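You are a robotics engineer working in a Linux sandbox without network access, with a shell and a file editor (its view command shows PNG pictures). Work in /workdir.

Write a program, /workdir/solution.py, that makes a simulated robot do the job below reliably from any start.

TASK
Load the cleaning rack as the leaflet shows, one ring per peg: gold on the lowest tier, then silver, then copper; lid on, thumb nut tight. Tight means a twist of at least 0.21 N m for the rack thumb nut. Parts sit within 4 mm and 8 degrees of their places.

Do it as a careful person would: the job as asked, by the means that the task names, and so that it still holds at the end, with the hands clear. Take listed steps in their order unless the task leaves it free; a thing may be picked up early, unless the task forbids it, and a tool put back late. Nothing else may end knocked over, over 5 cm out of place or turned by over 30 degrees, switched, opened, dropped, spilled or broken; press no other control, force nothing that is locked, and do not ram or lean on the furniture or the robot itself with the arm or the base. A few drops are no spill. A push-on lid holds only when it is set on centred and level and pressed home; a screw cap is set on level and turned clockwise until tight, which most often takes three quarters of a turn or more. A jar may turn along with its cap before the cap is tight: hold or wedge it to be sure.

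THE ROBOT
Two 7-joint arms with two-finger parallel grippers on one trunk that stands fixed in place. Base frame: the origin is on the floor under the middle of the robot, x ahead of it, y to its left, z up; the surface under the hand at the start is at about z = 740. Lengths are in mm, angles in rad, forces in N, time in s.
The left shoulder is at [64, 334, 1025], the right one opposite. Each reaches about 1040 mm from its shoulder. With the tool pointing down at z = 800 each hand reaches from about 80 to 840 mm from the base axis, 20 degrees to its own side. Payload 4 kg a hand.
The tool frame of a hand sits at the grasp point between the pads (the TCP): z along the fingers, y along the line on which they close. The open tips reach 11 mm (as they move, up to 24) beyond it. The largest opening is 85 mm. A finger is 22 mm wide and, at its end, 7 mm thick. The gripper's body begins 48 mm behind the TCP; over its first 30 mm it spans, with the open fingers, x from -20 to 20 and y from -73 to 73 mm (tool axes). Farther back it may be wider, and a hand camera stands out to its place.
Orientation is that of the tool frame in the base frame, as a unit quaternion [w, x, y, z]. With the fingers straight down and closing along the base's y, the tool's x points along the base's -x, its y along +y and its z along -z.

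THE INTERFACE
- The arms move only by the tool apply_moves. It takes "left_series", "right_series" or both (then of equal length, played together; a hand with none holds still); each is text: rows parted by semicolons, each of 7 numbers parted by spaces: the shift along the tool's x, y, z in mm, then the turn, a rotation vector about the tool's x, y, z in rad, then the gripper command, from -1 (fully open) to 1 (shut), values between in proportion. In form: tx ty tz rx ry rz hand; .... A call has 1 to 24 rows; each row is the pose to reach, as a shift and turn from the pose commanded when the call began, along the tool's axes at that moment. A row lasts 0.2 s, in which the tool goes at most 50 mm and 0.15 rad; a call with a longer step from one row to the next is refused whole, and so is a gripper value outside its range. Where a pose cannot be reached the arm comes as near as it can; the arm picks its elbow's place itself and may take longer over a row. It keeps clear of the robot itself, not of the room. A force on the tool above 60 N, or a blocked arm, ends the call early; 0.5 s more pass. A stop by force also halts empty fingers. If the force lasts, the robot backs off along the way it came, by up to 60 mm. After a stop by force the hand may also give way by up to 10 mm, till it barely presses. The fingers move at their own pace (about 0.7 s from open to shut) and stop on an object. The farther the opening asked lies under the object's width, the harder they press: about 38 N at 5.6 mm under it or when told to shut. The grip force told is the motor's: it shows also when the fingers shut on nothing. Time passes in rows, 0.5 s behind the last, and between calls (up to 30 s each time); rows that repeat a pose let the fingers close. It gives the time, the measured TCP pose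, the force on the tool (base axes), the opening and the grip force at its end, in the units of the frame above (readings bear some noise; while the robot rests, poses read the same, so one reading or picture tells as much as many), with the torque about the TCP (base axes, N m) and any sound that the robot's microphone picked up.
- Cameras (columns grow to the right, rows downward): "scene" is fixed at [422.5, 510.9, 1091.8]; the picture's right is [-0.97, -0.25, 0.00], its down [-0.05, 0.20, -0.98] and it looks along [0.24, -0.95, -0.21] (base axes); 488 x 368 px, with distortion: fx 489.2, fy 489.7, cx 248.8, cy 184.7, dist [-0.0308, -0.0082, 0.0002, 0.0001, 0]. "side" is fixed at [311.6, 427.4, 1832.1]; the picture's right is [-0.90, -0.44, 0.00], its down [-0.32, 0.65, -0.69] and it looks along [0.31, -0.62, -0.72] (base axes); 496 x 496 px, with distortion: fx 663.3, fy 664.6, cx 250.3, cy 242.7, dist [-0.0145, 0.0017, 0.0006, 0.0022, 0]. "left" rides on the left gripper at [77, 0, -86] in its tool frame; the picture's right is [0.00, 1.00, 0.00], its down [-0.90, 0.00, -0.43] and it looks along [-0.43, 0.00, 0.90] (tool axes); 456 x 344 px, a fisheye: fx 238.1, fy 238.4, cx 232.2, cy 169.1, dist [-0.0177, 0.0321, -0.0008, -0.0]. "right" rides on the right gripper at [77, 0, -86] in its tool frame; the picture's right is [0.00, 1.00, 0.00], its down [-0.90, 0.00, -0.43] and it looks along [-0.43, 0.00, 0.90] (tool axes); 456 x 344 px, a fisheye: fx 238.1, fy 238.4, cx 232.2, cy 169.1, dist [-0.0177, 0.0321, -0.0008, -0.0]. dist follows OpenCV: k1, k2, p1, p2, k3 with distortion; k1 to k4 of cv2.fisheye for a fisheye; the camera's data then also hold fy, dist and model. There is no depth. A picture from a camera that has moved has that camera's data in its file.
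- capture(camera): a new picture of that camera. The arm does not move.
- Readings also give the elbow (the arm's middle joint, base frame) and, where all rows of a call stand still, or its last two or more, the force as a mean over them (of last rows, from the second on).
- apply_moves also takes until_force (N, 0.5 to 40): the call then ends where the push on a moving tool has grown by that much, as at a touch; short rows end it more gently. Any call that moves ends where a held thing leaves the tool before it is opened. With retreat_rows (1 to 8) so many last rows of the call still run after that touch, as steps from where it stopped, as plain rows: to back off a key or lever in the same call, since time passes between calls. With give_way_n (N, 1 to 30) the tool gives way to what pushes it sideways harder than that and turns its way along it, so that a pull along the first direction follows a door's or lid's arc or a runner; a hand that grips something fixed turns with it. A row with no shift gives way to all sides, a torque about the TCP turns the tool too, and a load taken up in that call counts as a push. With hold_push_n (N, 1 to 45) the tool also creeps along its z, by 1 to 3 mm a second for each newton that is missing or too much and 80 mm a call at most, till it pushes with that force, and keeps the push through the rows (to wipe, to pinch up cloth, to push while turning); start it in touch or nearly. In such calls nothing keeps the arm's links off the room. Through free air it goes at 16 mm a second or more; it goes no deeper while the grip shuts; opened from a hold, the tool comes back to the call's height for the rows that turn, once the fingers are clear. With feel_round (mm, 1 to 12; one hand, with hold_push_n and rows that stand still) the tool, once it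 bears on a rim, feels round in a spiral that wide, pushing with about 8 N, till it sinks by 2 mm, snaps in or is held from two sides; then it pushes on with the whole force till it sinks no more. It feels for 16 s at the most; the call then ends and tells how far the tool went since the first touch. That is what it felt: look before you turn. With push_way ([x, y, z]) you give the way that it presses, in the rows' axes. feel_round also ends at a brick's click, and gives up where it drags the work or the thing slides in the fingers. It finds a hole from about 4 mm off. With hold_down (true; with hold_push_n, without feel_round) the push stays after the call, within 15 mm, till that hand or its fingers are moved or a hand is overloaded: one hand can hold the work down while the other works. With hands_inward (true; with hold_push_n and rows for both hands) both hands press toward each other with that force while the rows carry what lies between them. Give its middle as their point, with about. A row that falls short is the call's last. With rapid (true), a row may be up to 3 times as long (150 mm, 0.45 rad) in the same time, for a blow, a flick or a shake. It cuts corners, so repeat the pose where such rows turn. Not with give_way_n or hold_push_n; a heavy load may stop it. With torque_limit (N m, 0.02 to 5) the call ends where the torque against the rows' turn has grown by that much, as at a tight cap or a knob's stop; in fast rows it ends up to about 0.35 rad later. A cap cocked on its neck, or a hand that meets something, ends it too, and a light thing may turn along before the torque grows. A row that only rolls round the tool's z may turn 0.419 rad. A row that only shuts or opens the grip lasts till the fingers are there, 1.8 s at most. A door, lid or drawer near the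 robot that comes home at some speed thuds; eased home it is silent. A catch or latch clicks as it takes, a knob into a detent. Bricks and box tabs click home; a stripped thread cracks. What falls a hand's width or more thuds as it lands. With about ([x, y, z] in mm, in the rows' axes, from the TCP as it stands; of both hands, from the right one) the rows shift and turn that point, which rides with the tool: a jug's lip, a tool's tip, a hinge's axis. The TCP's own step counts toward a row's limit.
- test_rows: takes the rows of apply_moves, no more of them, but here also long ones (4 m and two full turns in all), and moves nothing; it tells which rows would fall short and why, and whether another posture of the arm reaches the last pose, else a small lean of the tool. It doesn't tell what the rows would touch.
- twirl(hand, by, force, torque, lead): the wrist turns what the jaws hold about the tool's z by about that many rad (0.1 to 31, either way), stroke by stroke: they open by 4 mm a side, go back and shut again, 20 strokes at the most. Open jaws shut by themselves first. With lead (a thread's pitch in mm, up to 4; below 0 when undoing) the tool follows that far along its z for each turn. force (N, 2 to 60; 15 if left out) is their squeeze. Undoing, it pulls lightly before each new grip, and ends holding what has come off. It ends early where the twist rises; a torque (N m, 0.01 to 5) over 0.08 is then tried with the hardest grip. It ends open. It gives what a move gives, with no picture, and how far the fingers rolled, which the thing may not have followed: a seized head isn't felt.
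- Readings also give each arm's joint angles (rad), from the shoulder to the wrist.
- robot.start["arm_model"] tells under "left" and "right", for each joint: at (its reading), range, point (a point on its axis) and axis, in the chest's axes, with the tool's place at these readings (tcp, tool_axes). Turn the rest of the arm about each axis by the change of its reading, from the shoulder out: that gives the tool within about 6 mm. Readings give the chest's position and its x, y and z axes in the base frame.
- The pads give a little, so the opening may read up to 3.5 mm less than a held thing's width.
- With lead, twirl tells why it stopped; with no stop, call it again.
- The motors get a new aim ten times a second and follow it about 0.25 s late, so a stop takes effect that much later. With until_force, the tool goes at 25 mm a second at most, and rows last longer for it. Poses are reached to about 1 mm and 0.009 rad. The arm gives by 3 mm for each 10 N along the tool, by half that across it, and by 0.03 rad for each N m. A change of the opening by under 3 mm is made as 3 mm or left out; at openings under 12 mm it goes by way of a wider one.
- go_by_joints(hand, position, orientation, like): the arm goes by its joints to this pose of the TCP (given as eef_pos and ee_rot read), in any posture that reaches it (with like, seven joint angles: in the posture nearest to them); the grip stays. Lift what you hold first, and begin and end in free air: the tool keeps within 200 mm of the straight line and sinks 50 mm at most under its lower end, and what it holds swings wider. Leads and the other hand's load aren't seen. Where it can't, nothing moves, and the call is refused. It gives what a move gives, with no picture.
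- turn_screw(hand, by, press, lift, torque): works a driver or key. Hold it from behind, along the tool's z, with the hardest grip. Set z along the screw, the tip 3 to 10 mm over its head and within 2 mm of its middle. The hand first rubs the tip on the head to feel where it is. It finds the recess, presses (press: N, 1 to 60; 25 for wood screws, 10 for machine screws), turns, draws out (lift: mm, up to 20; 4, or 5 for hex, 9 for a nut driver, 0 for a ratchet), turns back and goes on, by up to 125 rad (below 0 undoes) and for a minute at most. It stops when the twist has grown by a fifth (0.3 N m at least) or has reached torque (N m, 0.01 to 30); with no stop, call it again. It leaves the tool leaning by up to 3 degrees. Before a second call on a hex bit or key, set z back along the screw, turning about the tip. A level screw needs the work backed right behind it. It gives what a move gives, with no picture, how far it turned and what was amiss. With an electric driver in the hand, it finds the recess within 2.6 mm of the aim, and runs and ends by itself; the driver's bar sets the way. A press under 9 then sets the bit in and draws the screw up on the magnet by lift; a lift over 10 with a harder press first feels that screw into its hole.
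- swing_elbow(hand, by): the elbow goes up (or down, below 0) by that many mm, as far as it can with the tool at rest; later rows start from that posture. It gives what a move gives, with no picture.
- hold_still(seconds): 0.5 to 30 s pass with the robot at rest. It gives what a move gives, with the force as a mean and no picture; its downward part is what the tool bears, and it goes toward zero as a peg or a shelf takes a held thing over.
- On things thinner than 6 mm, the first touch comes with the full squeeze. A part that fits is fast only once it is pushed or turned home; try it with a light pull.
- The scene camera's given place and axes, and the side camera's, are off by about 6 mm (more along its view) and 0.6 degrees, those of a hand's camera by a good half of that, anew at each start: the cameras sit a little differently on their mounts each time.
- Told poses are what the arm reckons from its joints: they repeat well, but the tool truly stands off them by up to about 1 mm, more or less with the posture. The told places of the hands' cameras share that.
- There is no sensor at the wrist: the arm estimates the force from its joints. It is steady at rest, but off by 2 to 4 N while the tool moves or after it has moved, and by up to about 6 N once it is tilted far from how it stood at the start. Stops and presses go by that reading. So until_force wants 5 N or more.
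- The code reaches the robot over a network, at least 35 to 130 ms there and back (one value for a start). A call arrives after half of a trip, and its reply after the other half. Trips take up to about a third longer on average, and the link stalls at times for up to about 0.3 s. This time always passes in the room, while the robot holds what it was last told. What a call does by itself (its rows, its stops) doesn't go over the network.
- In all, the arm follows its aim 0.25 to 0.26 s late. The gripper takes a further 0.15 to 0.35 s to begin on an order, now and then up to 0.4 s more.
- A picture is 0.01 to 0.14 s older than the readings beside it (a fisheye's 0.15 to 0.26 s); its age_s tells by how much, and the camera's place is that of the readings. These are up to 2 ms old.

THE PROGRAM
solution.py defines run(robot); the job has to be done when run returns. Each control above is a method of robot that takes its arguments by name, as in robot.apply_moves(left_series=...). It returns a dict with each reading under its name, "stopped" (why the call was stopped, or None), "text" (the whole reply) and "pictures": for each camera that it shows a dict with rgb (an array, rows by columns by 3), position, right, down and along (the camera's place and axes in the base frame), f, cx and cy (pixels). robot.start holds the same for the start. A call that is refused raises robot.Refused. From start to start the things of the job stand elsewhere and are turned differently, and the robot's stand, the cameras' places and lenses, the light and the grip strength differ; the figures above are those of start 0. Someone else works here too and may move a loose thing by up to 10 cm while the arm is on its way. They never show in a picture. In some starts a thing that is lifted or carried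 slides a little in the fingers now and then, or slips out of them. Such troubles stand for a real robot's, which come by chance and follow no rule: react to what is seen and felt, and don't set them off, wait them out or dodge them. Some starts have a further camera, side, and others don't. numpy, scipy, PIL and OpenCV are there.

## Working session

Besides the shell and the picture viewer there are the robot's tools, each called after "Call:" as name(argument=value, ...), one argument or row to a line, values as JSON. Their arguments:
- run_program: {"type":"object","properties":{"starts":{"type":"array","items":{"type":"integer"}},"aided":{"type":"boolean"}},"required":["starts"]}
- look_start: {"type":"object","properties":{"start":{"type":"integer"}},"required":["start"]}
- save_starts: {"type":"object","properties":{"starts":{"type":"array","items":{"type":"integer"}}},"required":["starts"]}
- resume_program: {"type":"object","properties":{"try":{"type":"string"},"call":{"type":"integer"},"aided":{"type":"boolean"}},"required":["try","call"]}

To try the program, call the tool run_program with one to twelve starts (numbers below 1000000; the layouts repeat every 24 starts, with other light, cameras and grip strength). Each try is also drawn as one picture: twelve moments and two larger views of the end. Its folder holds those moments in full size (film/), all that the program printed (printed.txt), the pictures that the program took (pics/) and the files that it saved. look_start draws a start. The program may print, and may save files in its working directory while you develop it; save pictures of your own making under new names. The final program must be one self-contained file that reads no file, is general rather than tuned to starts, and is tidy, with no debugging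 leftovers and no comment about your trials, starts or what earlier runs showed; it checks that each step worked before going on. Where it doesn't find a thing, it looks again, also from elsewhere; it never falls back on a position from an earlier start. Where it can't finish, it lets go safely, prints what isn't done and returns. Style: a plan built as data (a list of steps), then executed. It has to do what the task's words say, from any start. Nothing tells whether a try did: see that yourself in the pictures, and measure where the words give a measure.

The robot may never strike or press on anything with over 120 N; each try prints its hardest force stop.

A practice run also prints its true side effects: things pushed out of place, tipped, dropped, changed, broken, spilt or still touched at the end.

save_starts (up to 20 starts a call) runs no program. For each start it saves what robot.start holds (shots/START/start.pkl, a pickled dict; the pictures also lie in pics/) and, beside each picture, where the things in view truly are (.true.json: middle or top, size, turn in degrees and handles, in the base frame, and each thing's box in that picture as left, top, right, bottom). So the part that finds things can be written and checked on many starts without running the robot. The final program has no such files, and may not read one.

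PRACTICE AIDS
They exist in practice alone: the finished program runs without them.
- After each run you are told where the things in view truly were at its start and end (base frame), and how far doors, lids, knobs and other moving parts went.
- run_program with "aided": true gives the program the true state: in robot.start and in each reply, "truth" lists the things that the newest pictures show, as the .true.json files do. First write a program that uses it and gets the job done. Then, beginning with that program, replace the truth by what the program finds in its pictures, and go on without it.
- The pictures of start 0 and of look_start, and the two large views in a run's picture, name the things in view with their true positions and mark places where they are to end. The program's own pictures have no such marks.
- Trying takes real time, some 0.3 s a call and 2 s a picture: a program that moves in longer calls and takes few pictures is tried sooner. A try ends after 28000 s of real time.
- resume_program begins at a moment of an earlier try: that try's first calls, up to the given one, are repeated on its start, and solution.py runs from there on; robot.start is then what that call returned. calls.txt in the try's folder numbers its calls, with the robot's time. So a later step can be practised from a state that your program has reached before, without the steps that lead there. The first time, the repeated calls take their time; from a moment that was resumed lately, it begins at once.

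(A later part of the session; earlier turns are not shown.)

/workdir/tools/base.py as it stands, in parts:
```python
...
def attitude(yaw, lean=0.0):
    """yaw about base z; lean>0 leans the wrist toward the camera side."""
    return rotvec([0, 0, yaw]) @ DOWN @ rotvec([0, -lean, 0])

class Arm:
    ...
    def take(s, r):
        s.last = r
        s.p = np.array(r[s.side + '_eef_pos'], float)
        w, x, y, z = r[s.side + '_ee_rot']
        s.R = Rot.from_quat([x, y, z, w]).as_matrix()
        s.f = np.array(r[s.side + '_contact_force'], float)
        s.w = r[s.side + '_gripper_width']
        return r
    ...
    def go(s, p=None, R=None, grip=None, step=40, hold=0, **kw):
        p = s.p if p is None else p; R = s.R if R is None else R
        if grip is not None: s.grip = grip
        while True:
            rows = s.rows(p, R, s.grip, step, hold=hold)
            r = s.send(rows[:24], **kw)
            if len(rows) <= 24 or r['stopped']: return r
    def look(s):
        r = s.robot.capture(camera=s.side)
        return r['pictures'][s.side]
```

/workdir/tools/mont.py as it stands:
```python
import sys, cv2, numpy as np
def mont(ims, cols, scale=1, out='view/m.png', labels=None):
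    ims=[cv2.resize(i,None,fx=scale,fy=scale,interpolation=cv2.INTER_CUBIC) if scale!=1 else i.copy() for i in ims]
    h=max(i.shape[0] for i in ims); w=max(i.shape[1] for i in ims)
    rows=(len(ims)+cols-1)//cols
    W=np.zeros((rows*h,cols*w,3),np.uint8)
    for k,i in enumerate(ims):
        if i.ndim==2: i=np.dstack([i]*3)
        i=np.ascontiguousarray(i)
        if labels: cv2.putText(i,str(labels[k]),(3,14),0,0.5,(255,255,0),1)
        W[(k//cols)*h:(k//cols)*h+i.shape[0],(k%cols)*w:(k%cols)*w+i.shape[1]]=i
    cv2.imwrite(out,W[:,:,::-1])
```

View /workdir/view/m.png

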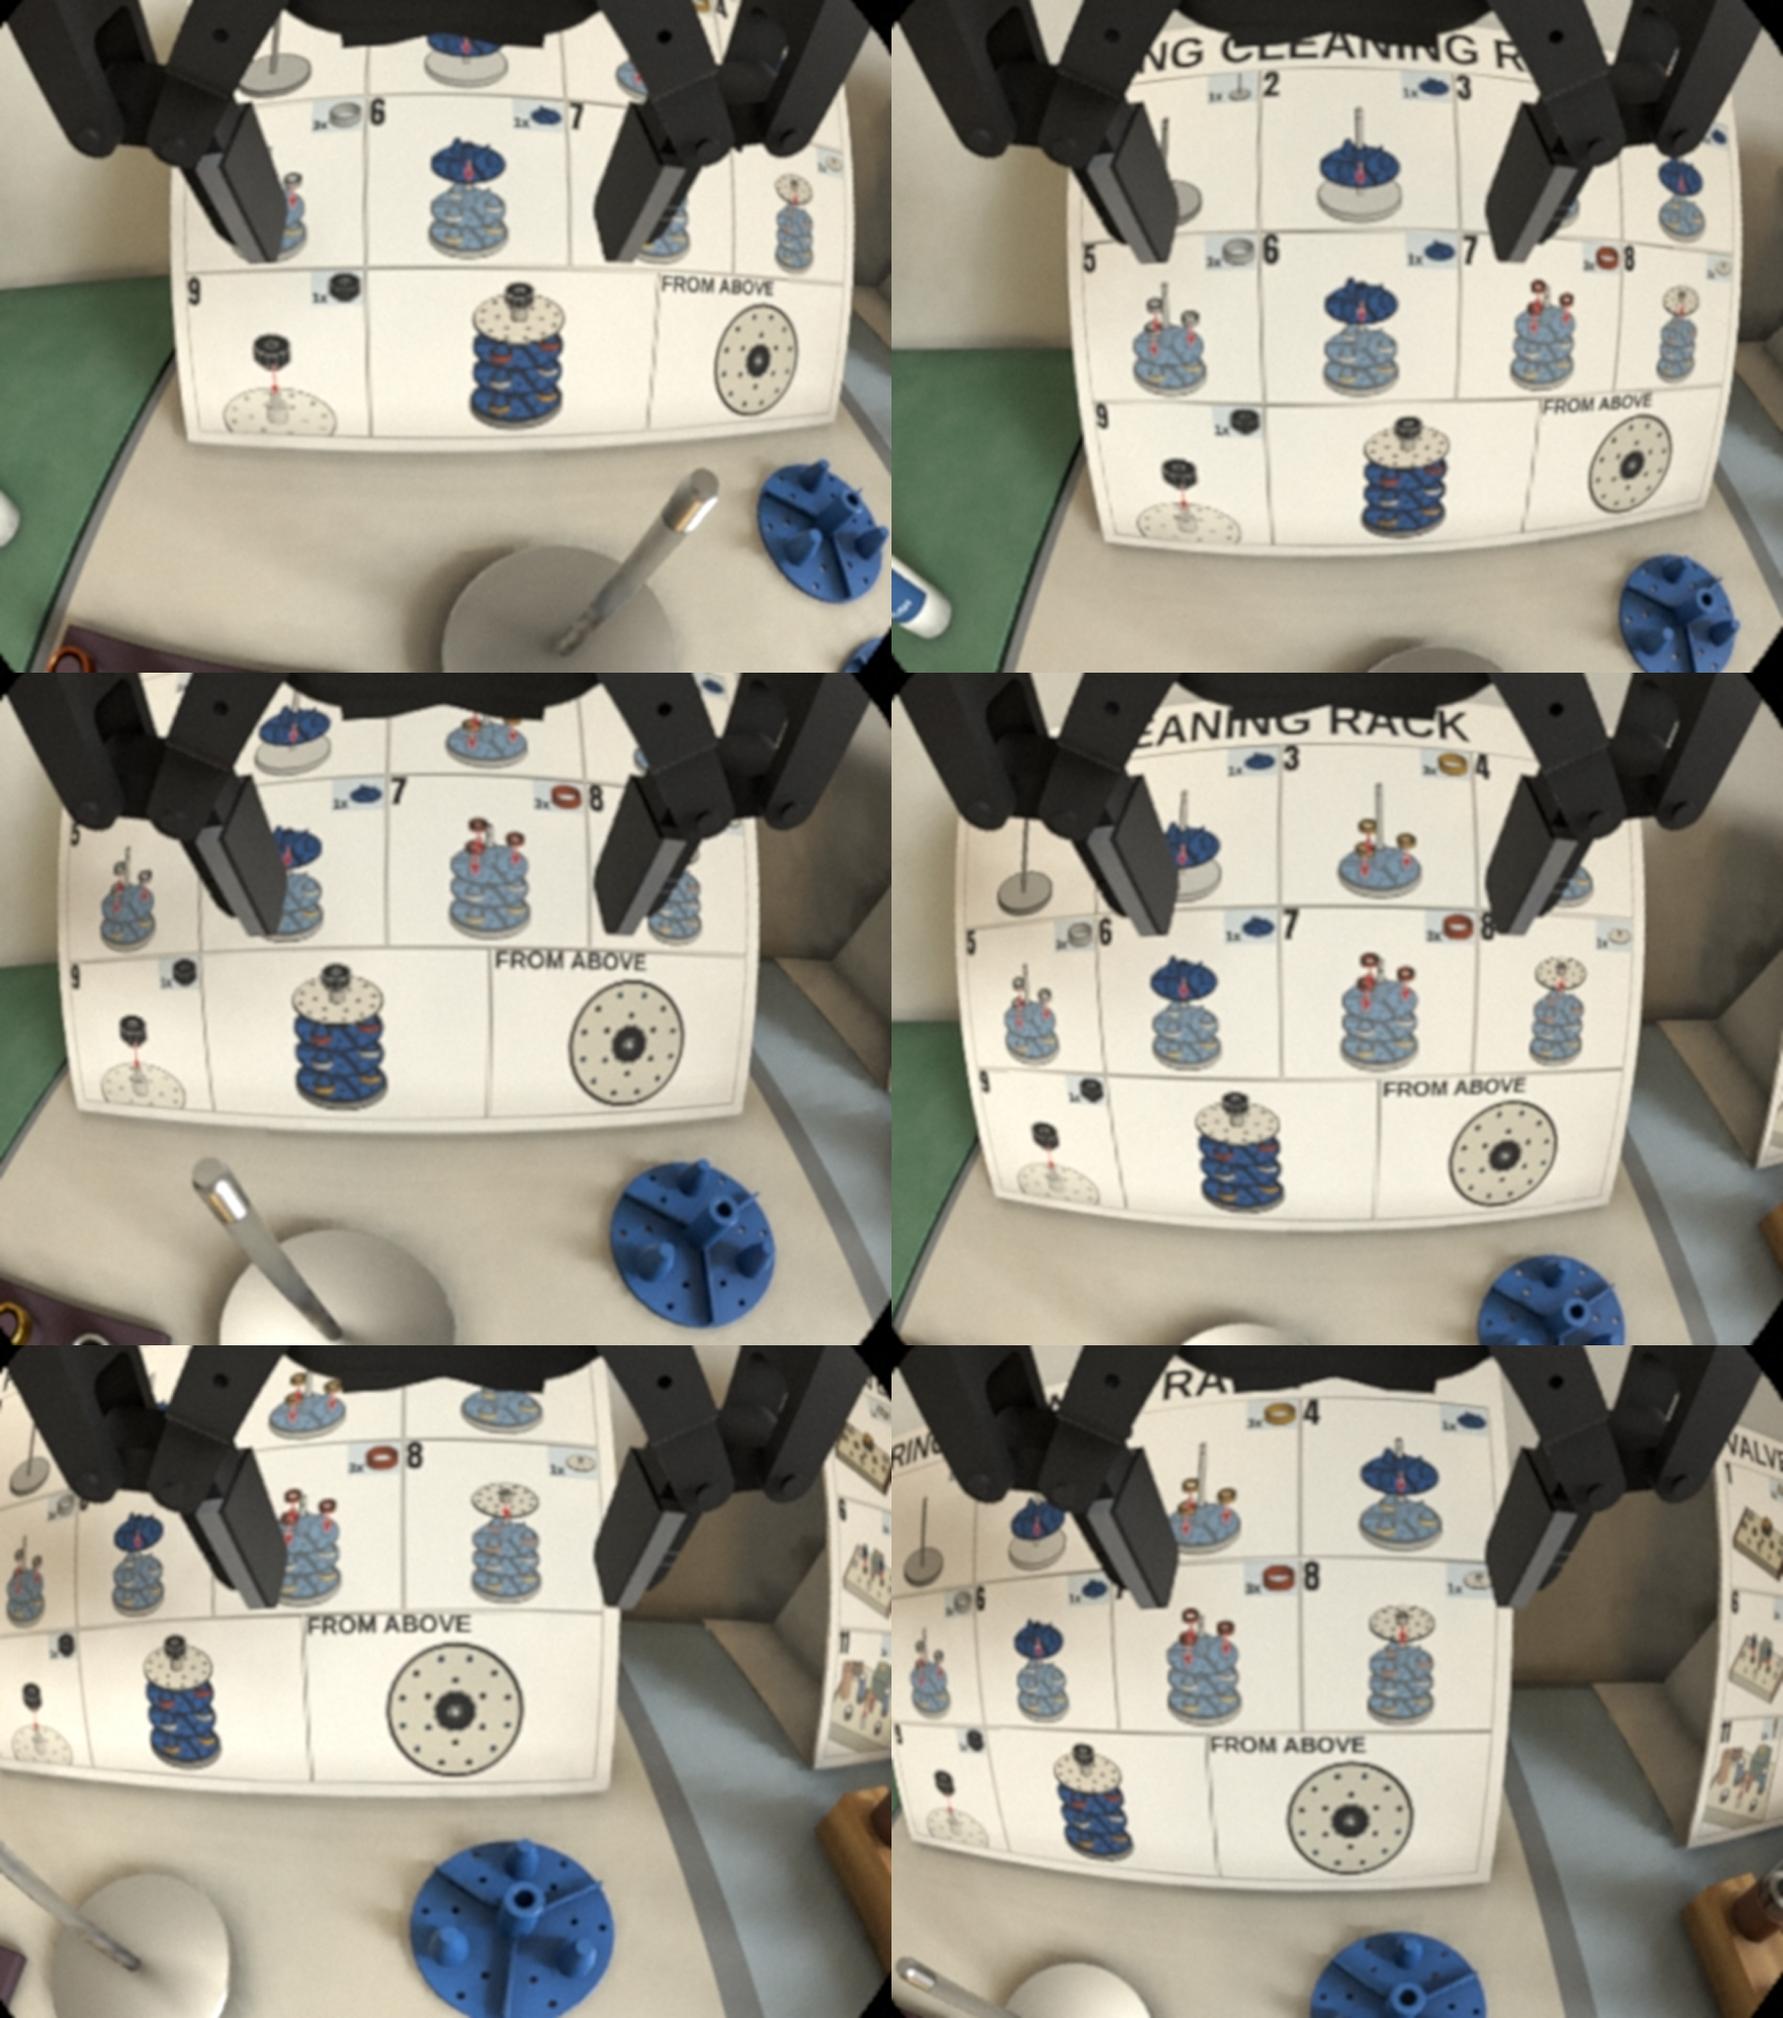

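```bash
cd /workdir; python3 -c "
import pickle,sys; sys.path.insert(0,'tools')
from mont import *
L=pickle.load(open('runs/004_start0/log.pkl','rb'))
mont([l[1]['rgb'][::-1,::-1][60:260,110:350] for l in L[7:]][:12],4,2)
mont([l[1]['rgb'][::-1,::-1] for l in L[7:]][11:],2,1.5,out='view/a.png')
"
```

```text
(no output)
```

View /workdir/view/m.png

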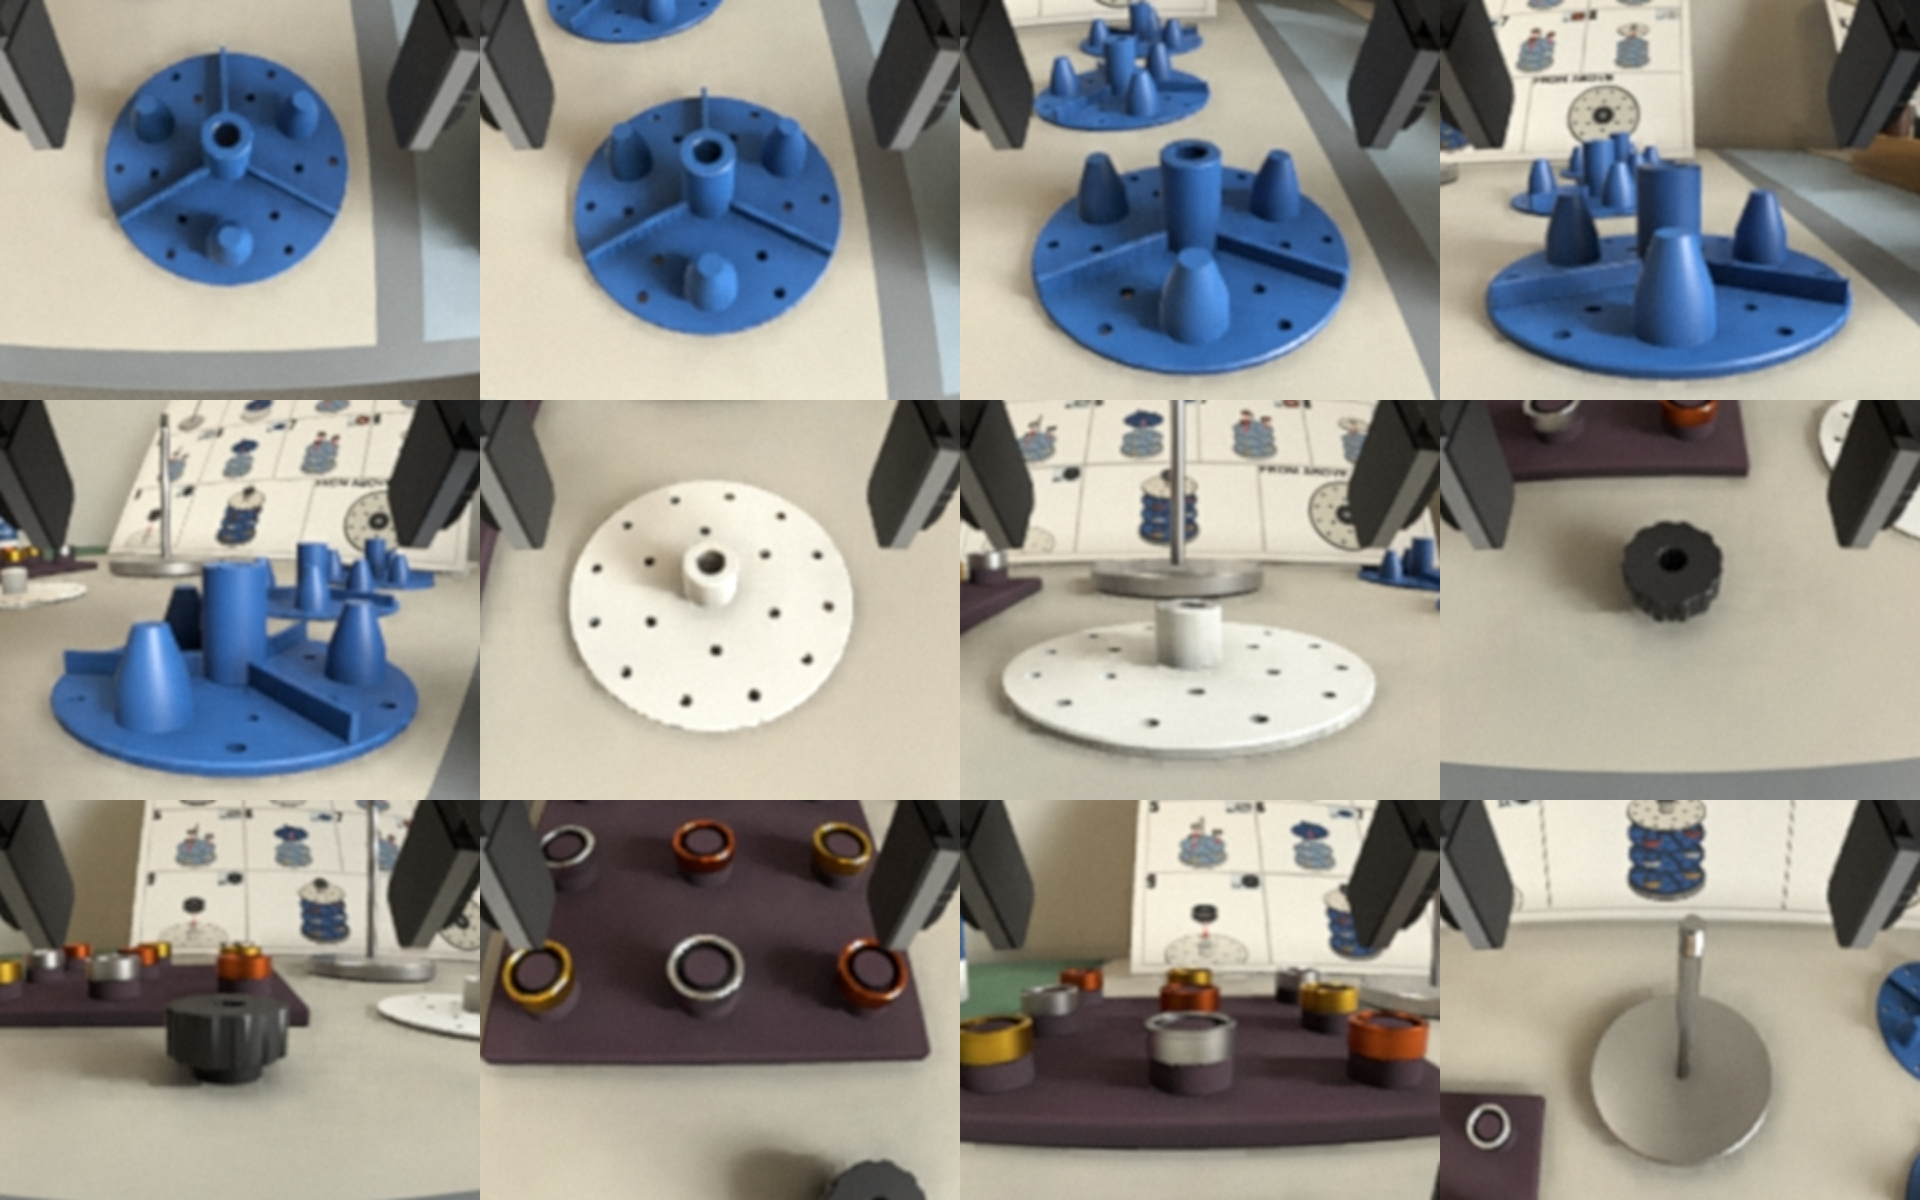

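View /workdir/view/a.png

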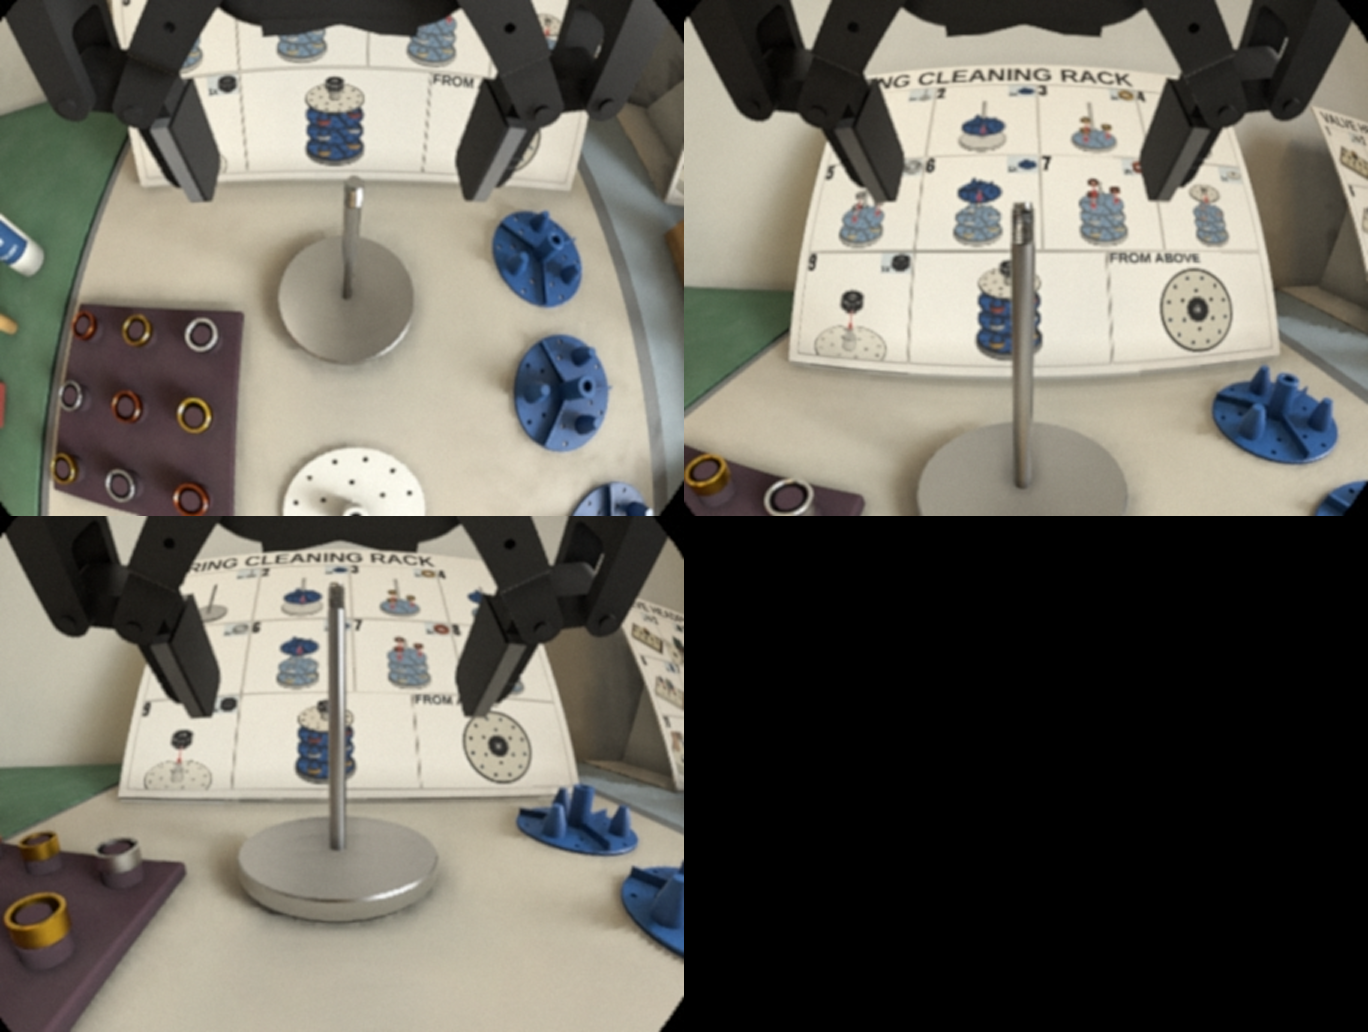

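```bash
cd /workdir; cat > tools/cam.py <<'E'
import numpy as np, cv2
from scipy.spatial.transform import Rotation as Rot
def rotvec(v): return Rot.from_rotvec(v).as_matrix()
class View:
    def __init__(s, pic, mount=np.zeros(6)):
        s.pic=pic; s.rgb = pic['rgb']
        s.C0 = np.array(pic['position'], float)
        u,_,vt = np.linalg.svd(np.array([pic['right'], pic['down'], pic['along']], float).T)
        s.R0 = u@vt
        s.f = np.array([pic['f'], pic.get('fy', pic['f'])]); s.c = np.array([pic['cx'], pic['cy']]); s.k = np.array(pic['dist'], float)
        s.fish = pic['model']=='fisheye'
        s.set(mount)
    def set(s, m):
        s.C = s.C0 + s.R0 @ m[:3]; s.R = s.R0 @ rotvec(m[3:6]); return s
    def px(s, P):
        q = (np.asarray(P, float) - s.C) @ s.R
        if not s.fish:
            x=q[...,0]/q[...,2]; y=q[...,1]/q[...,2]; r2=x*x+y*y; k=s.k
            d=1+k[0]*r2+k[1]*r2*r2+k[4]*r2**3
            return np.stack([x*d+2*k[2]*x*y+k[3]*(r2+2*x*x), y*d+k[2]*(r2+2*y*y)+2*k[3]*x*y],-1)*s.f+s.c
        r = np.hypot(q[..., 0], q[..., 1]) + 1e-12
        t = np.arctan2(r, q[..., 2]); t2 = t * t; k = s.k
        d = t * (1 + t2 * (k[0] + t2 * (k[1] + t2 * (k[2] + t2 * k[3]))))
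        return q[..., :2] * (d / r)[..., None] * s.f + s.c
    def ray(s, uv):
        n = (np.asarray(uv, float) - s.c) / s.f
        d = np.hypot(n[..., 0], n[..., 1]) + 1e-12; t = d.copy(); k = s.k
        for _ in range(8):
            t2 = t * t
            t = d / (1 + t2 * (k[0] + t2 * (k[1] + t2 * (k[2] + t2 * k[3]))))
        q = np.concatenate([n * (np.sin(t) / d)[..., None], np.cos(t)[..., None]], -1)
        return q @ s.R.T
    def on(s, uv, z):
        d = s.ray(uv); return s.C + d * ((z - s.C[2]) / d[..., 2])[..., None]
    def plan(s, c, half, res, z):
        g = np.arange(-half, half + 1e-6, res)
        X, Y = np.meshgrid(c[0] + g, c[1] + g)
        uv = s.px(np.stack([X, Y, np.full_like(X, z)], -1)).astype(np.float32)
        return cv2.remap(s.rgb, uv[..., 0], uv[..., 1], cv2.INTER_CUBIC)
    def elev(s, c, half, z0, z1, res):
        d = np.array(c[:2]) - s.C[:2]; d /= np.linalg.norm(d); e = np.array([d[1], -d[0]])
        A, Z = np.meshgrid(np.arange(-half, half + 1e-6, res), np.arange(z1, z0 - 1e-6, -res))
        uv = s.px(np.stack([c[0] + A * e[0], c[1] + A * e[1], Z], -1)).astype(np.float32)
        return cv2.remap(s.rgb, uv[..., 0], uv[..., 1], cv2.INTER_CUBIC)
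E
cat > tools/ex2.py <<'E'

def run(robot):
    A = Arm(robot, 'right'); L = Arm(robot, 'left')
    log = []
    def shot(tag, arm=A):
        arm.take(robot.hold_still(seconds=0.5))
        pic = arm.look(); log.append((tag, pic, arm.p.copy(), arm.R.copy())); print(tag, arm.p, arm.last[arm.side+'_joint angles'])
    def aim(tag, target, dist, yaw, lean, off=0):
        R = attitude(yaw, lean)
        axis = R @ np.array([-0.43, 0, 0.903])
        p = np.array(target) - axis * dist - R @ np.array([77, 0, -86.])
        A.go(p, R); shot(tag)
    for tag, c, zt in (('lid', [635, -383, 743], 0), ('tier', [579, -580, 750], 0)):
        A.go([c[0], c[1], 900], attitude(0))
        for dist, yaw, lean in ((170, 0, -0.4), (165, 0, 0), (165, 0, 0.4), (165, -0.7, 0.4), (170, -1.3, 0.0), (170, -1.3, -0.3), (230, -0.6, -0.2), (170, 0.5, 0), (165, 0.7, 0.5), (200, 0, 0.3)):
            aim(tag, c, dist, yaw, lean)
        A.go([c[0], c[1], 900], attitude(0))
    A.go([579, -580, 850], attitude(0, 0.5))
    A.go([600, -580, 790], attitude(0, 0.95)); shot('tierlow')
    A.go([600, -580, 790], attitude(0.5, 0.95)); shot('tierlow')
    A.go([600, -580, 900], attitude(0, 0.3))
    A.go([568, -275, 900], attitude(0))
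    for dist, yaw, lean in ((150, 0, -0.4), (150, 0, 0), (150, -0.6, 0.4)):
        aim('nut', [568, -275, 750], dist, yaw, lean)
    A.go([590, -275, 785], attitude(0, 0.9)); shot('nut')
    A.go([590, -275, 850], attitude(0, 0.3))
    for dist, yaw, lean in ((155, 0, -0.4), (155, 0, 0), (155, -0.6, 0.4)):
        aim('ring', [640, -282, 760], dist, yaw, lean)
    A.go([665, -282, 795], attitude(0, 0.9)); shot('ring')
    A.go([665, -330, 920], attitude(0, 0.5))
    for p, yaw, lean in (([784,-378,900], 0, 0.3), ([810,-378,895], 0, 0.7), ([810,-378,890], 0, 1.1), ([800,-360,890], 0.6, 0.9), ([800,-390,890], -0.6, 0.9), ([784,-378,930], -0.6, 0.3)):
        A.go(p, attitude(yaw, lean)); shot('rod')
    A.go([740, -378, 900], attitude(0, 0.6))
    A.go([740, -378, 800], attitude(0, 0.6)); shot('base')
    A.go([740, -378, 800], attitude(0.5, 0.6)); shot('base')
    A.go([550, -300, 950], attitude(0, 0.0))
    # the right gripper, seen by the left camera
    L.go([550, -20, 990], attitude(-1.57, 0.0))
    L.go([550, -130, 960], attitude(-1.57, 1.1))
    for g in (-1, 0.4, 0.65, 1):
        A.go(grip=g, hold=4); shot('grip%.2f_%.1f' % (g, A.w), L); log.append(('own', A.look(), A.p.copy(), A.R.copy()))
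    A.go([550, -300, 900], attitude(0, 0.0), grip=0.5); shot('grip', L); log.append(('own', A.look(), A.p.copy(), A.R.copy()))
    A.go([550, -300, 950], attitude(-1.57, 0.0), grip=-1)
    for g in (-1, 0.2, 0.65):
        A.go(grip=g, hold=4); shot('grip%.2f_%.1f' % (g, A.w), L); log.append(('own', A.look(), A.p.copy(), A.R.copy()))
    pickle.dump(log, open('log.pkl', 'wb'))
E
cat tools/base.py tools/ex2.py > solution.py
```

```text
(no output)
```

Call:
run_program(
  starts=[0],
)

```text
start 0: the program ran to its end; ended at 169 s after 160 calls; force stops 0; side effects: none; picture: runs/005_start0/film.png
truly, at the start (base frame, mm): cleaning rack stand middle [784.0, -378.0, 807.0], turned 85.0 degrees; peg tier middle [579.0, -580.0, 756.0], turned -89.0 degrees; plain gold ring middle [640.0, -178.0, 760.0], turned -90.0 degrees; plain gold ring middle [696.0, -282.0, 760.0], turned -88.0 degrees; plain gold ring middle [750.0, -230.0, 760.0], turned -90.0 degrees; peg tier middle [705.0, -545.0, 756.0], turned -65.0 degrees; plain silver ring middle [640.0, -230.0, 760.0], turned -90.0 degrees; plain silver ring middle [695.0, -178.0, 760.0], turned -90.0 degrees; plain silver ring middle [750.0, -282.0, 760.0], turned -90.0 degrees; peg tier middle [820.0, -545.0, 756.0], turned -40.0 degrees; plain copper ring middle [640.0, -282.0, 760.0], turned -90.0 degrees; plain copper ring middle [695.0, -230.0, 760.0], turned -90.0 degrees; plain copper ring middle [750.0, -178.0, 760.0], turned -90.0 degrees; rack lid middle [635.0, -383.0, 749.0], turned 94.0 degrees; rack thumb nut middle [568.0, -275.0, 749.0], turned -124.0 degrees; rouge bar middle [585.0, -65.0, 767.0], turned -96.0 degrees
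truly, at the end (base frame, mm): cleaning rack stand middle [784.0, -378.0, 807.0], turned 85.0 degrees; peg tier middle [579.0, -580.0, 756.0], turned -89.0 degrees; plain gold ring middle [640.0, -178.0, 760.0], turned -90.0 degrees; plain gold ring middle [696.0, -282.0, 760.0], turned -88.0 degrees; plain gold ring middle [750.0, -230.0, 760.0], turned -90.0 degrees; peg tier middle [705.0, -545.0, 756.0], turned -65.0 degrees; plain silver ring middle [640.0, -230.0, 760.0], turned -90.0 degrees; plain silver ring middle [695.0, -178.0, 760.0], turned -90.0 degrees; plain silver ring middle [750.0, -282.0, 760.0], turned -90.0 degrees; peg tier middle [820.0, -545.0, 756.0], turned -40.0 degrees; plain copper ring middle [640.0, -282.0, 760.0], turned -90.0 degrees; plain copper ring middle [695.0, -230.0, 760.0], turned -90.0 degrees; plain copper ring middle [750.0, -178.0, 760.0], turned -90.0 degrees; rack lid middle [635.0, -383.0, 749.0], turned 94.0 degrees; rack thumb nut middle [568.0, -275.0, 749.0], turned -124.0 degrees; rouge bar middle [585.0, -65.0, 767.0], turned -96.0 degrees
-579.8  815.4] [0.178, 1.452, 1.756, 1.435, -1.501, 1.71, -3.06]
tier [ 581.2 -581.2  873.7] [-0.026, 1.258, 1.492, 0.974, -1.187, 1.864, -2.721]
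tier [ 582.1 -577.8  818. ] [0.122, 1.234, 1.398, 1.332, -1.199, 1.496, -1.473]
tier [ 560.3 -596.6  807.6] [-0.164, 1.129, 1.154, 1.569, -1.48, 1.531, -0.81]
tier [ 542.8 -579.8  838.5] [0.168, 1.08, 1.398, 1.782, -1.421, 1.318, -1.557]
tierlow [ 600.7 -579.3  789.4] [-0.044, 1.223, 1.018, 2.096, -2.337, 1.506, -0.805]
tierlow [ 600.  -580.5  790.1] [-0.264, 1.286, 1.047, 1.723, -1.963, 1.756, -0.679]
nut [ 599.5 -274.8  790.2] [0.469, 1.354, 1.292, 0.932, -1.07, 1.847, -2.709]
nut [ 580.3 -274.7  799.8] [0.723, 1.105, 1.232, 1.574, -1.082, 1.272, -2.443]
nut [ 562.1 -270.8  801. ] [1.018, 0.991, 1.175, 1.96, -1.168, 0.639, -3.009]
nut [ 589.5 -275.3  784.3] [-0.005, 0.915, -0.251, 2.353, -0.281, -1.045, -2.936]
ring [ 666.4 -281.9  806.8] [0.182, 1.349, 0.782, 0.368, -0.728, 1.899, -3.063]
ring [ 650.3 -281.8  813.9] [0.503, 1.033, 0.923, 1.271, -0.824, 1.222, -2.693]
ring [ 633.3 -276.9  813.9] [0.864, 1.04, 1.171, 1.689, -1.059, 0.81, -3.058]
ring [ 664.9 -282.1  794.6] [0.709, 1.058, 0.845, 2.155, -2.752, 0.852, -0.953]
rod [ 783.7 -378.   900.5] [-0.363, 1.037, -0.82, 0.925, -2.36, -1.119, -0.302]
rod [ 809.6 -378.2  895. ] [-0.419, 0.892, -0.62, 1.398, -2.07, -0.4, -0.723]
rod [ 810.2 -378.   889.8] [0.346, 0.967, 0.723, 1.773, -2.627, 0.749, -0.881]
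rod [ 799.8 -359.3  889.2] [0.038, 0.962, 0.632, 1.415, -1.698, 1.049, -1.183]
rod [ 800.7 -390.   889.7] [0.483, 0.927, 0.621, 1.492, -2.405, -0.213, -1.531]
rod [ 783.8 -378.1  930.6] [-0.047, 0.942, -0.162, 0.787, -2.803, -1.19, -0.721]
base [ 739.7 -377.6  800.2] [-0.202, 0.857, -0.175, 1.632, -2.402, -0.084, -0.593]
base [ 740.3 -378.4  799.7] [-0.714, 1.133, -0.925, 1.47, -2.224, -0.454, 0.103]
grip-1.00_85.2 [526.6 -50.6 978.4] [0.143, 1.517, -2.318, 1.312, 1.717, 1.939, 3.058]
grip0.40_25.6 [526.6 -50.7 978.4] [0.145, 1.517, -2.318, 1.311, 1.717, 1.939, 3.058]
grip0.65_14.8 [526.6 -50.7 978.4] [0.145, 1.517, -2.318, 1.311, 1.717, 1.939, 3.058]
grip1.00_0.0 [526.6 -50.7 978.4] [0.145, 1.517, -2.318, 1.311, 1.717, 1.939, 3.058]
grip [526.6 -50.7 978.5] [0.145, 1.517, -2.318, 1.311, 1.717, 1.939, 3.058]
grip-1.00_85.2 [526.6 -50.8 978.4] [0.145, 1.517, -2.316, 1.311, 1.717, 1.939, 3.058]
grip0.20_34.1 [526.6 -50.7 978.5] [0.143, 1.517, -2.316, 1.311, 1.717, 1.939, 3.058]
grip0.65_15.2 [526.6 -50.7 978.4] [0.143, 1.517, -2.316, 1.311, 1.717, 1.939, 3.058]
```

```bash
cd /workdir; python3 -c "
import pickle,sys; sys.path.insert(0,'tools')
from mont import *
L=pickle.load(open('runs/005_start0/log.pkl','rb'))
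print([(i,l[0]) for i,l in enumerate(L)])
g=[l for l in L if l[0].startswith('grip')]; o=[l for l in L if l[0]=='own']
mont([l[1]['rgb'][::-1,::-1] for l in [g[0],g[2],g[4],g[5],g[7],o[1],o[2],o[3]]],4,1)
"
```

```text
[(0, 'lid'), (1, 'lid'), (2, 'lid'), (3, 'lid'), (4, 'lid'), (5, 'lid'), (6, 'lid'), (7, 'lid'), (8, 'lid'), (9, 'lid'), (10, 'tier'), (11, 'tier'), (12, 'tier'), (13, 'tier'), (14, 'tier'), (15, 'tier'), (16, 'tier'), (17, 'tier'), (18, 'tier'), (19, 'tier'), (20, 'tierlow'), (21, 'tierlow'), (22, 'nut'), (23, 'nut'), (24, 'nut'), (25, 'nut'), (26, 'ring'), (27, 'ring'), (28, 'ring'), (29, 'ring'), (30, 'rod'), (31, 'rod'), (32, 'rod'), (33, 'rod'), (34, 'rod'), (35, 'rod'), (36, 'base'), (37, 'base'), (38, 'grip-1.00_85.2'), (39, 'own'), (40, 'grip0.40_25.6'), (41, 'own'), (42, 'grip0.65_14.8'), (43, 'own'), (44, 'grip1.00_0.0'), (45, 'own'), (46, 'grip'), (47, 'own'), (48, 'grip-1.00_85.2'), (49, 'own'), (50, 'grip0.20_34.1'), (51, 'own'), (52, 'grip0.65_15.2'), (53, 'own')]
```

View /workdir/view/m.png

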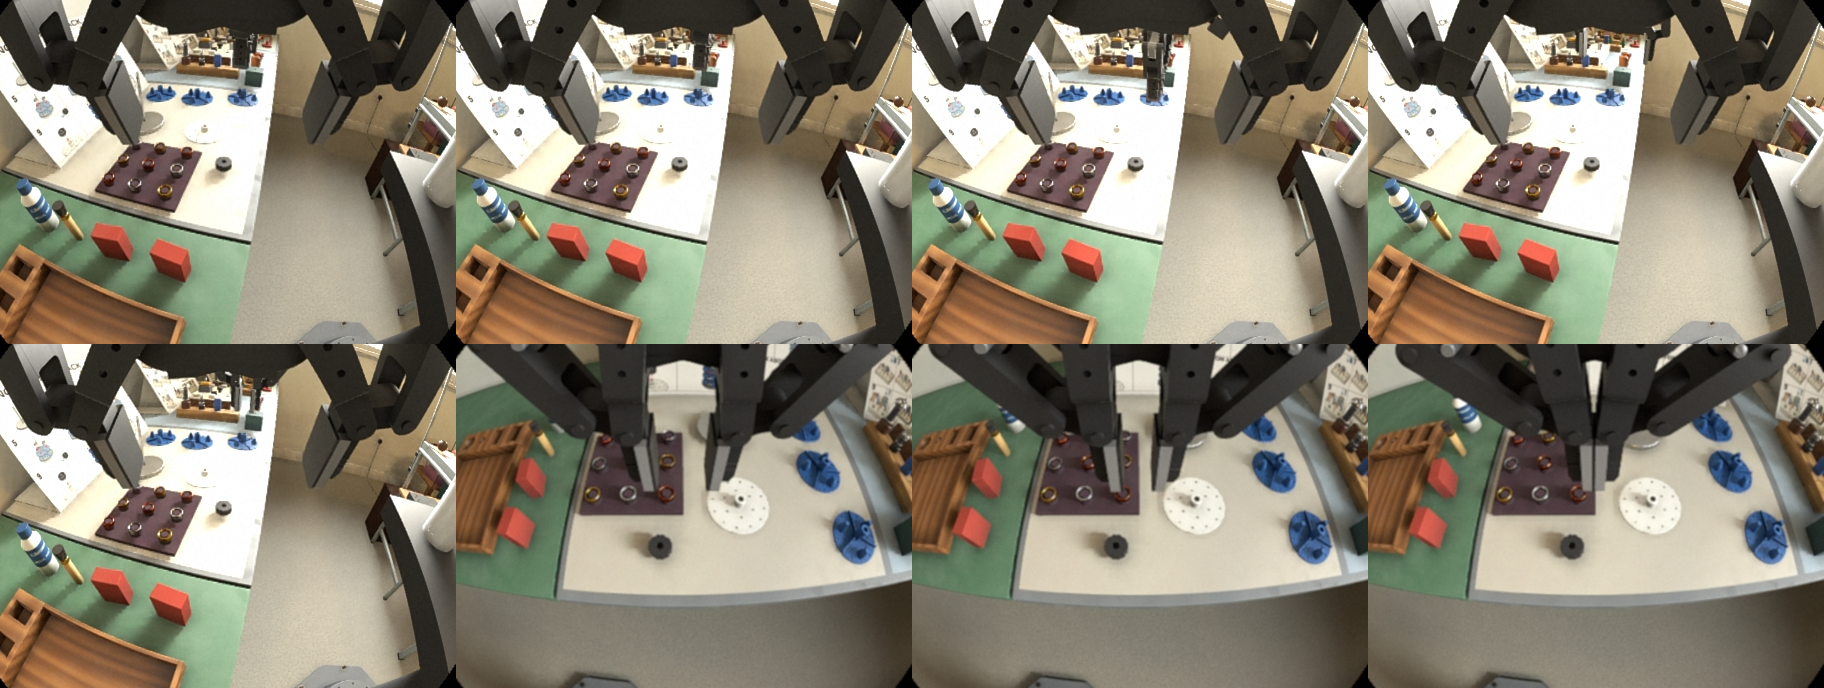

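```bash
cd /workdir; cat > /tmp/a.py <<'E'
import pickle,sys; sys.path.insert(0,'tools')
from mont import *; from cam import *
ims=[]
for st,arm in ((0,'left'),(2,'left'),(1,'right'),(6,'right')):
    s=pickle.load(open(f'shots/{st}/start.pkl','rb'))
    v=View(s['pictures']['scene']); p=np.array(s[arm+'_eef_pos'])
    X,Z=np.meshgrid(np.arange(-120,100,0.5),np.arange(230,-30,-0.5))
    uv=v.px(np.stack([p[0]+X,p[1]+0*X,p[2]+Z],-1)).astype(np.float32)
    im=cv2.remap(v.rgb,uv[...,0],uv[...,1],cv2.INTER_CUBIC)
    im=(255*(im/255.)**0.6).astype(np.uint8)
    for x in range(-120,100,20): cv2.line(im,((x+120)*2,0),((x+120)*2,520),(255,0,0) if x==0 else (0,200,0),1); cv2.putText(im,str(x),((x+120)*2,515),0,0.35,(255,255,0))
    for z in range(-20,230,20): cv2.line(im,(0,(230-z)*2),(440,(230-z)*2),(255,0,0) if z==0 else (0,200,0),1); cv2.putText(im,str(z),(0,(230-z)*2),0,0.35,(255,255,0))
    ims.append(im)
mont(ims,4)
E
python3 /tmp/a.py
```

```text
(no output)
```

View /workdir/view/m.png

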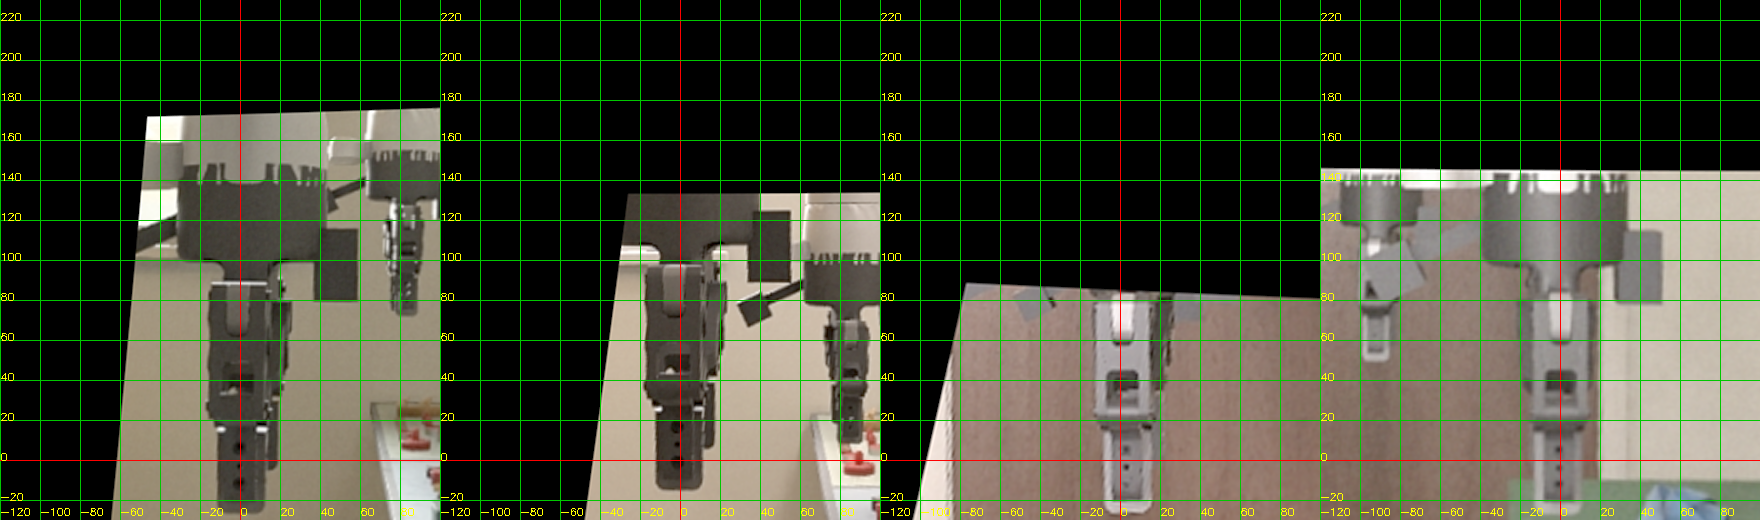

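```bash
cd /workdir; cat > /tmp/a.py <<'E'
import pickle,sys; sys.path.insert(0,'tools')
from mont import *; from cam import *
from scipy.optimize import least_squares
from scipy import ndimage as ni
L=pickle.load(open('runs/005_start0/log.pkl','rb'))
def dots(v,c,z,rmax,ch):
    g=v.rgb[...,ch].astype(np.float32)
    bh=cv2.morphologyEx(g,cv2.MORPH_BLACKHAT,cv2.getStructuringElement(cv2.MORPH_ELLIPSE,(11,11)))
    lab,n=ni.label(bh>45); out=[]
    for i,sl in enumerate(ni.find_objects(lab)):
        m=lab==i+1
        if m.sum()<3 or m.sum()>60: continue
        m=ni.binary_dilation(m); w=np.clip(bh-15,0,None)*m
        y,x=ni.center_of_mass(w); P=v.on([x,y],z)
        r=np.hypot(*(P[:2]-c))
        if 17<r<rmax: out.append((x,y))
    return np.array(out)
c=np.array([635,-383.]); V=[View(l[1]) for l in L[:10]]
D=[dots(v,c,743,43,1) for v in V]
P0=V[1].on(D[1],743); print(len(P0))
obs=[]
for i,v in enumerate(V):
    P=v.on(D[i],743); P=P-P.mean(0)+P0.mean(0) if len(P)==18 else P
    d=np.linalg.norm(P[:,None]-P0[None],axis=2)
    obs.append([(j,d[j].argmin()) for j in range(len(P)) if d[j].min()<6])
print([len(o) for o in obs])
def res(x,free):
    m=x[:6]; z=x[6]; P=np.c_[x[7:7+36].reshape(-1,2),np.full(18,z)]; out=[]
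    for i,v in enumerate(V):
        o=np.array(obs[i]); v.set(m)
        sh=x[43+3*i:46+3*i] if free else 0
        out.append((v.px(P[o[:,1]]+sh)-D[i][o[:,0]]).ravel())
    if free: out.append(x[43:]*0.3)
    return np.concatenate(out)
for free in (0,1):
    x0=np.r_[np.zeros(6),743,P0[:,:2].ravel(),np.zeros(30*free)]
    r=least_squares(res,x0,args=(free,),loss='soft_l1',f_scale=0.3); x=r.x
    np.set_printoptions(precision=3,suppress=True,linewidth=150)
    print('mount',x[:3],np.degrees(x[3:6]),'z',x[6],'rms',np.sqrt(np.mean(r.fun**2)))
    P=x[7:43].reshape(-1,2); cc=P.mean(0); print(cc); q=P-cc
    print(sorted(zip(np.hypot(*q.T).round(2).tolist(),np.degrees(np.arctan2(q[:,1],q[:,0])).round(1).tolist()),key=lambda t:(t[0]>30,t[1])))
    if free: print(x[43:].reshape(-1,3))
np.save('/tmp/mount0.npy',x[:6])
E
python3 /tmp/a.py
```

```text
18
[18, 18, 17, 17, 17, 17, 18, 18, 13, 17]
mount [0.807 0.102 3.285] [-0.086  0.352  0.118] z 744.2645172015688 rms 0.3164626457864754
[ 635.079 -383.556]
[(21.86, -175.5), (21.81, -115.4), (21.88, -55.6), (21.82, 4.4), (21.93, 64.5), (21.82, 124.7), (37.66, -160.5), (37.62, -130.5), (37.62, -100.4), (37.7, -70.3), (37.65, -40.3), (37.73, -10.5), (37.73, 19.5), (37.69, 49.6), (37.66, 79.5), (37.66, 109.8), (37.7, 139.6), (37.76, 169.6)]
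mount [ 0.687 -0.311  2.786] [-0.109  0.311  0.045] z 743.9292363034454 rms 0.10295926517551619
[ 634.869 -383.792]
[(21.97, -175.4), (21.93, -115.4), (21.92, -55.4), (21.93, 4.5), (22.04, 64.7), (21.89, 124.8), (37.84, -160.4), (37.81, -130.4), (37.8, -100.4), (37.85, -70.3), (37.84, -40.3), (37.9, -10.4), (37.88, 19.6), (37.86, 49.6), (37.85, 79.6), (37.83, 109.8), (37.87, 139.7), (37.93, 169.7)]
[[ 0.009 -0.271 -0.272]
 [-0.055 -0.285 -0.052]
 [ 0.411 -0.12   0.486]
 [ 0.063  0.227 -0.136]
 [ 0.022  0.186 -0.176]
 [ 0.071  0.109 -0.246]
 [-0.146 -0.049 -0.13 ]
 [-0.068 -0.027 -0.133]
 [-0.074 -0.129  0.529]
 [-0.21   0.368  0.222]]
```

```bash
cd /workdir; cat > /tmp/a.py <<'E'
import pickle,sys; sys.path.insert(0,'tools')
from mont import *; from cam import *
L=pickle.load(open('runs/005_start0/log.pkl','rb')); L4=pickle.load(open('runs/004_start0/log.pkl','rb'))
m=np.load('/tmp/mount0.npy')
def el(pic,c,half,z0,z1,res=0.1,gam=0.7):
    v=View(pic,m); im=v.elev(c,half,z0,z1,res); im=(255*(im/255.)**gam).astype(np.uint8); ov=im.copy()
    for x in range(-int(half//5)*5,int(half)+1,5):
        X=int((x+half)/res); cv2.line(ov,(X,0),(X,im.shape[0]),(255,0,0) if x==0 else (0,255,0),1); cv2.putText(im,str(x),(X,im.shape[0]-3),0,0.35,(255,0,0))
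    for z in range(int(z0//5)*5,int(z1),5):
        Z=int((z1-z)/res); cv2.line(ov,(0,Z),(im.shape[1],Z),(0,255,0),1); cv2.putText(im,str(z),(0,Z),0,0.35,(255,0,0))
    im=cv2.addWeighted(im,0.7,ov,0.3,0)
    d=np.array(c[:2])-v.C[:2]; cv2.putText(im,'el %.0f'%np.degrees(np.arctan2(v.C[2]-(z0+z1)/2,np.linalg.norm(d))),(40,14),0,0.5,(255,0,0))
    return im
tc=np.array([579,-580.]); a=np.radians(181)
ims=[el(L[20][1],tc,22,735,780),el(L[21][1],tc+29*np.array([np.cos(a),np.sin(a)]),22,735,780),el(L4[13][1],[635,-383.7],22,735,780),el(L[25][1],[568,-275],22,735,780,gam=0.4),
 el(L[29][1],[640,-282],22,735,780),el(L[32][1],[784,-378],22,840,885),el(L[33][1],[784,-378],22,840,885),el(L[36][1],[784,-378],22,735,780)]
mont(ims,4)
ims=[]
def pl(pic,c,half,z,res,gam=0.7):
    v=View(pic,m); im=v.plan(c,half,res,z); im=(255*(im/255.)**gam).astype(np.uint8); ov=im.copy()
    for r in range(5,int(half)+1,5): cv2.circle(ov,(int(half/res),)*2,int(r/res),(0,255,0),1)
    return cv2.addWeighted(im,0.7,ov,0.3,0)
ims=[pl(L[10][1],tc,50,743,0.22),pl(L[10][1],tc,15,771,0.066),pl(L[0][1],[635,-383.7],15,757,0.066),pl(L[22][1],[568,-275],20,758,0.088,0.4),pl(L[26][1],[640,-282],15,764,0.066),pl(L[30][1],[784,-378],55,748,0.25),pl(L[10][1],tc,50,763,0.22),pl(L[30][1],[784,-378],15,874,0.066)]
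mont(ims,4,out='view/a.png')
E
python3 /tmp/a.py
```

```text
(no output)
```

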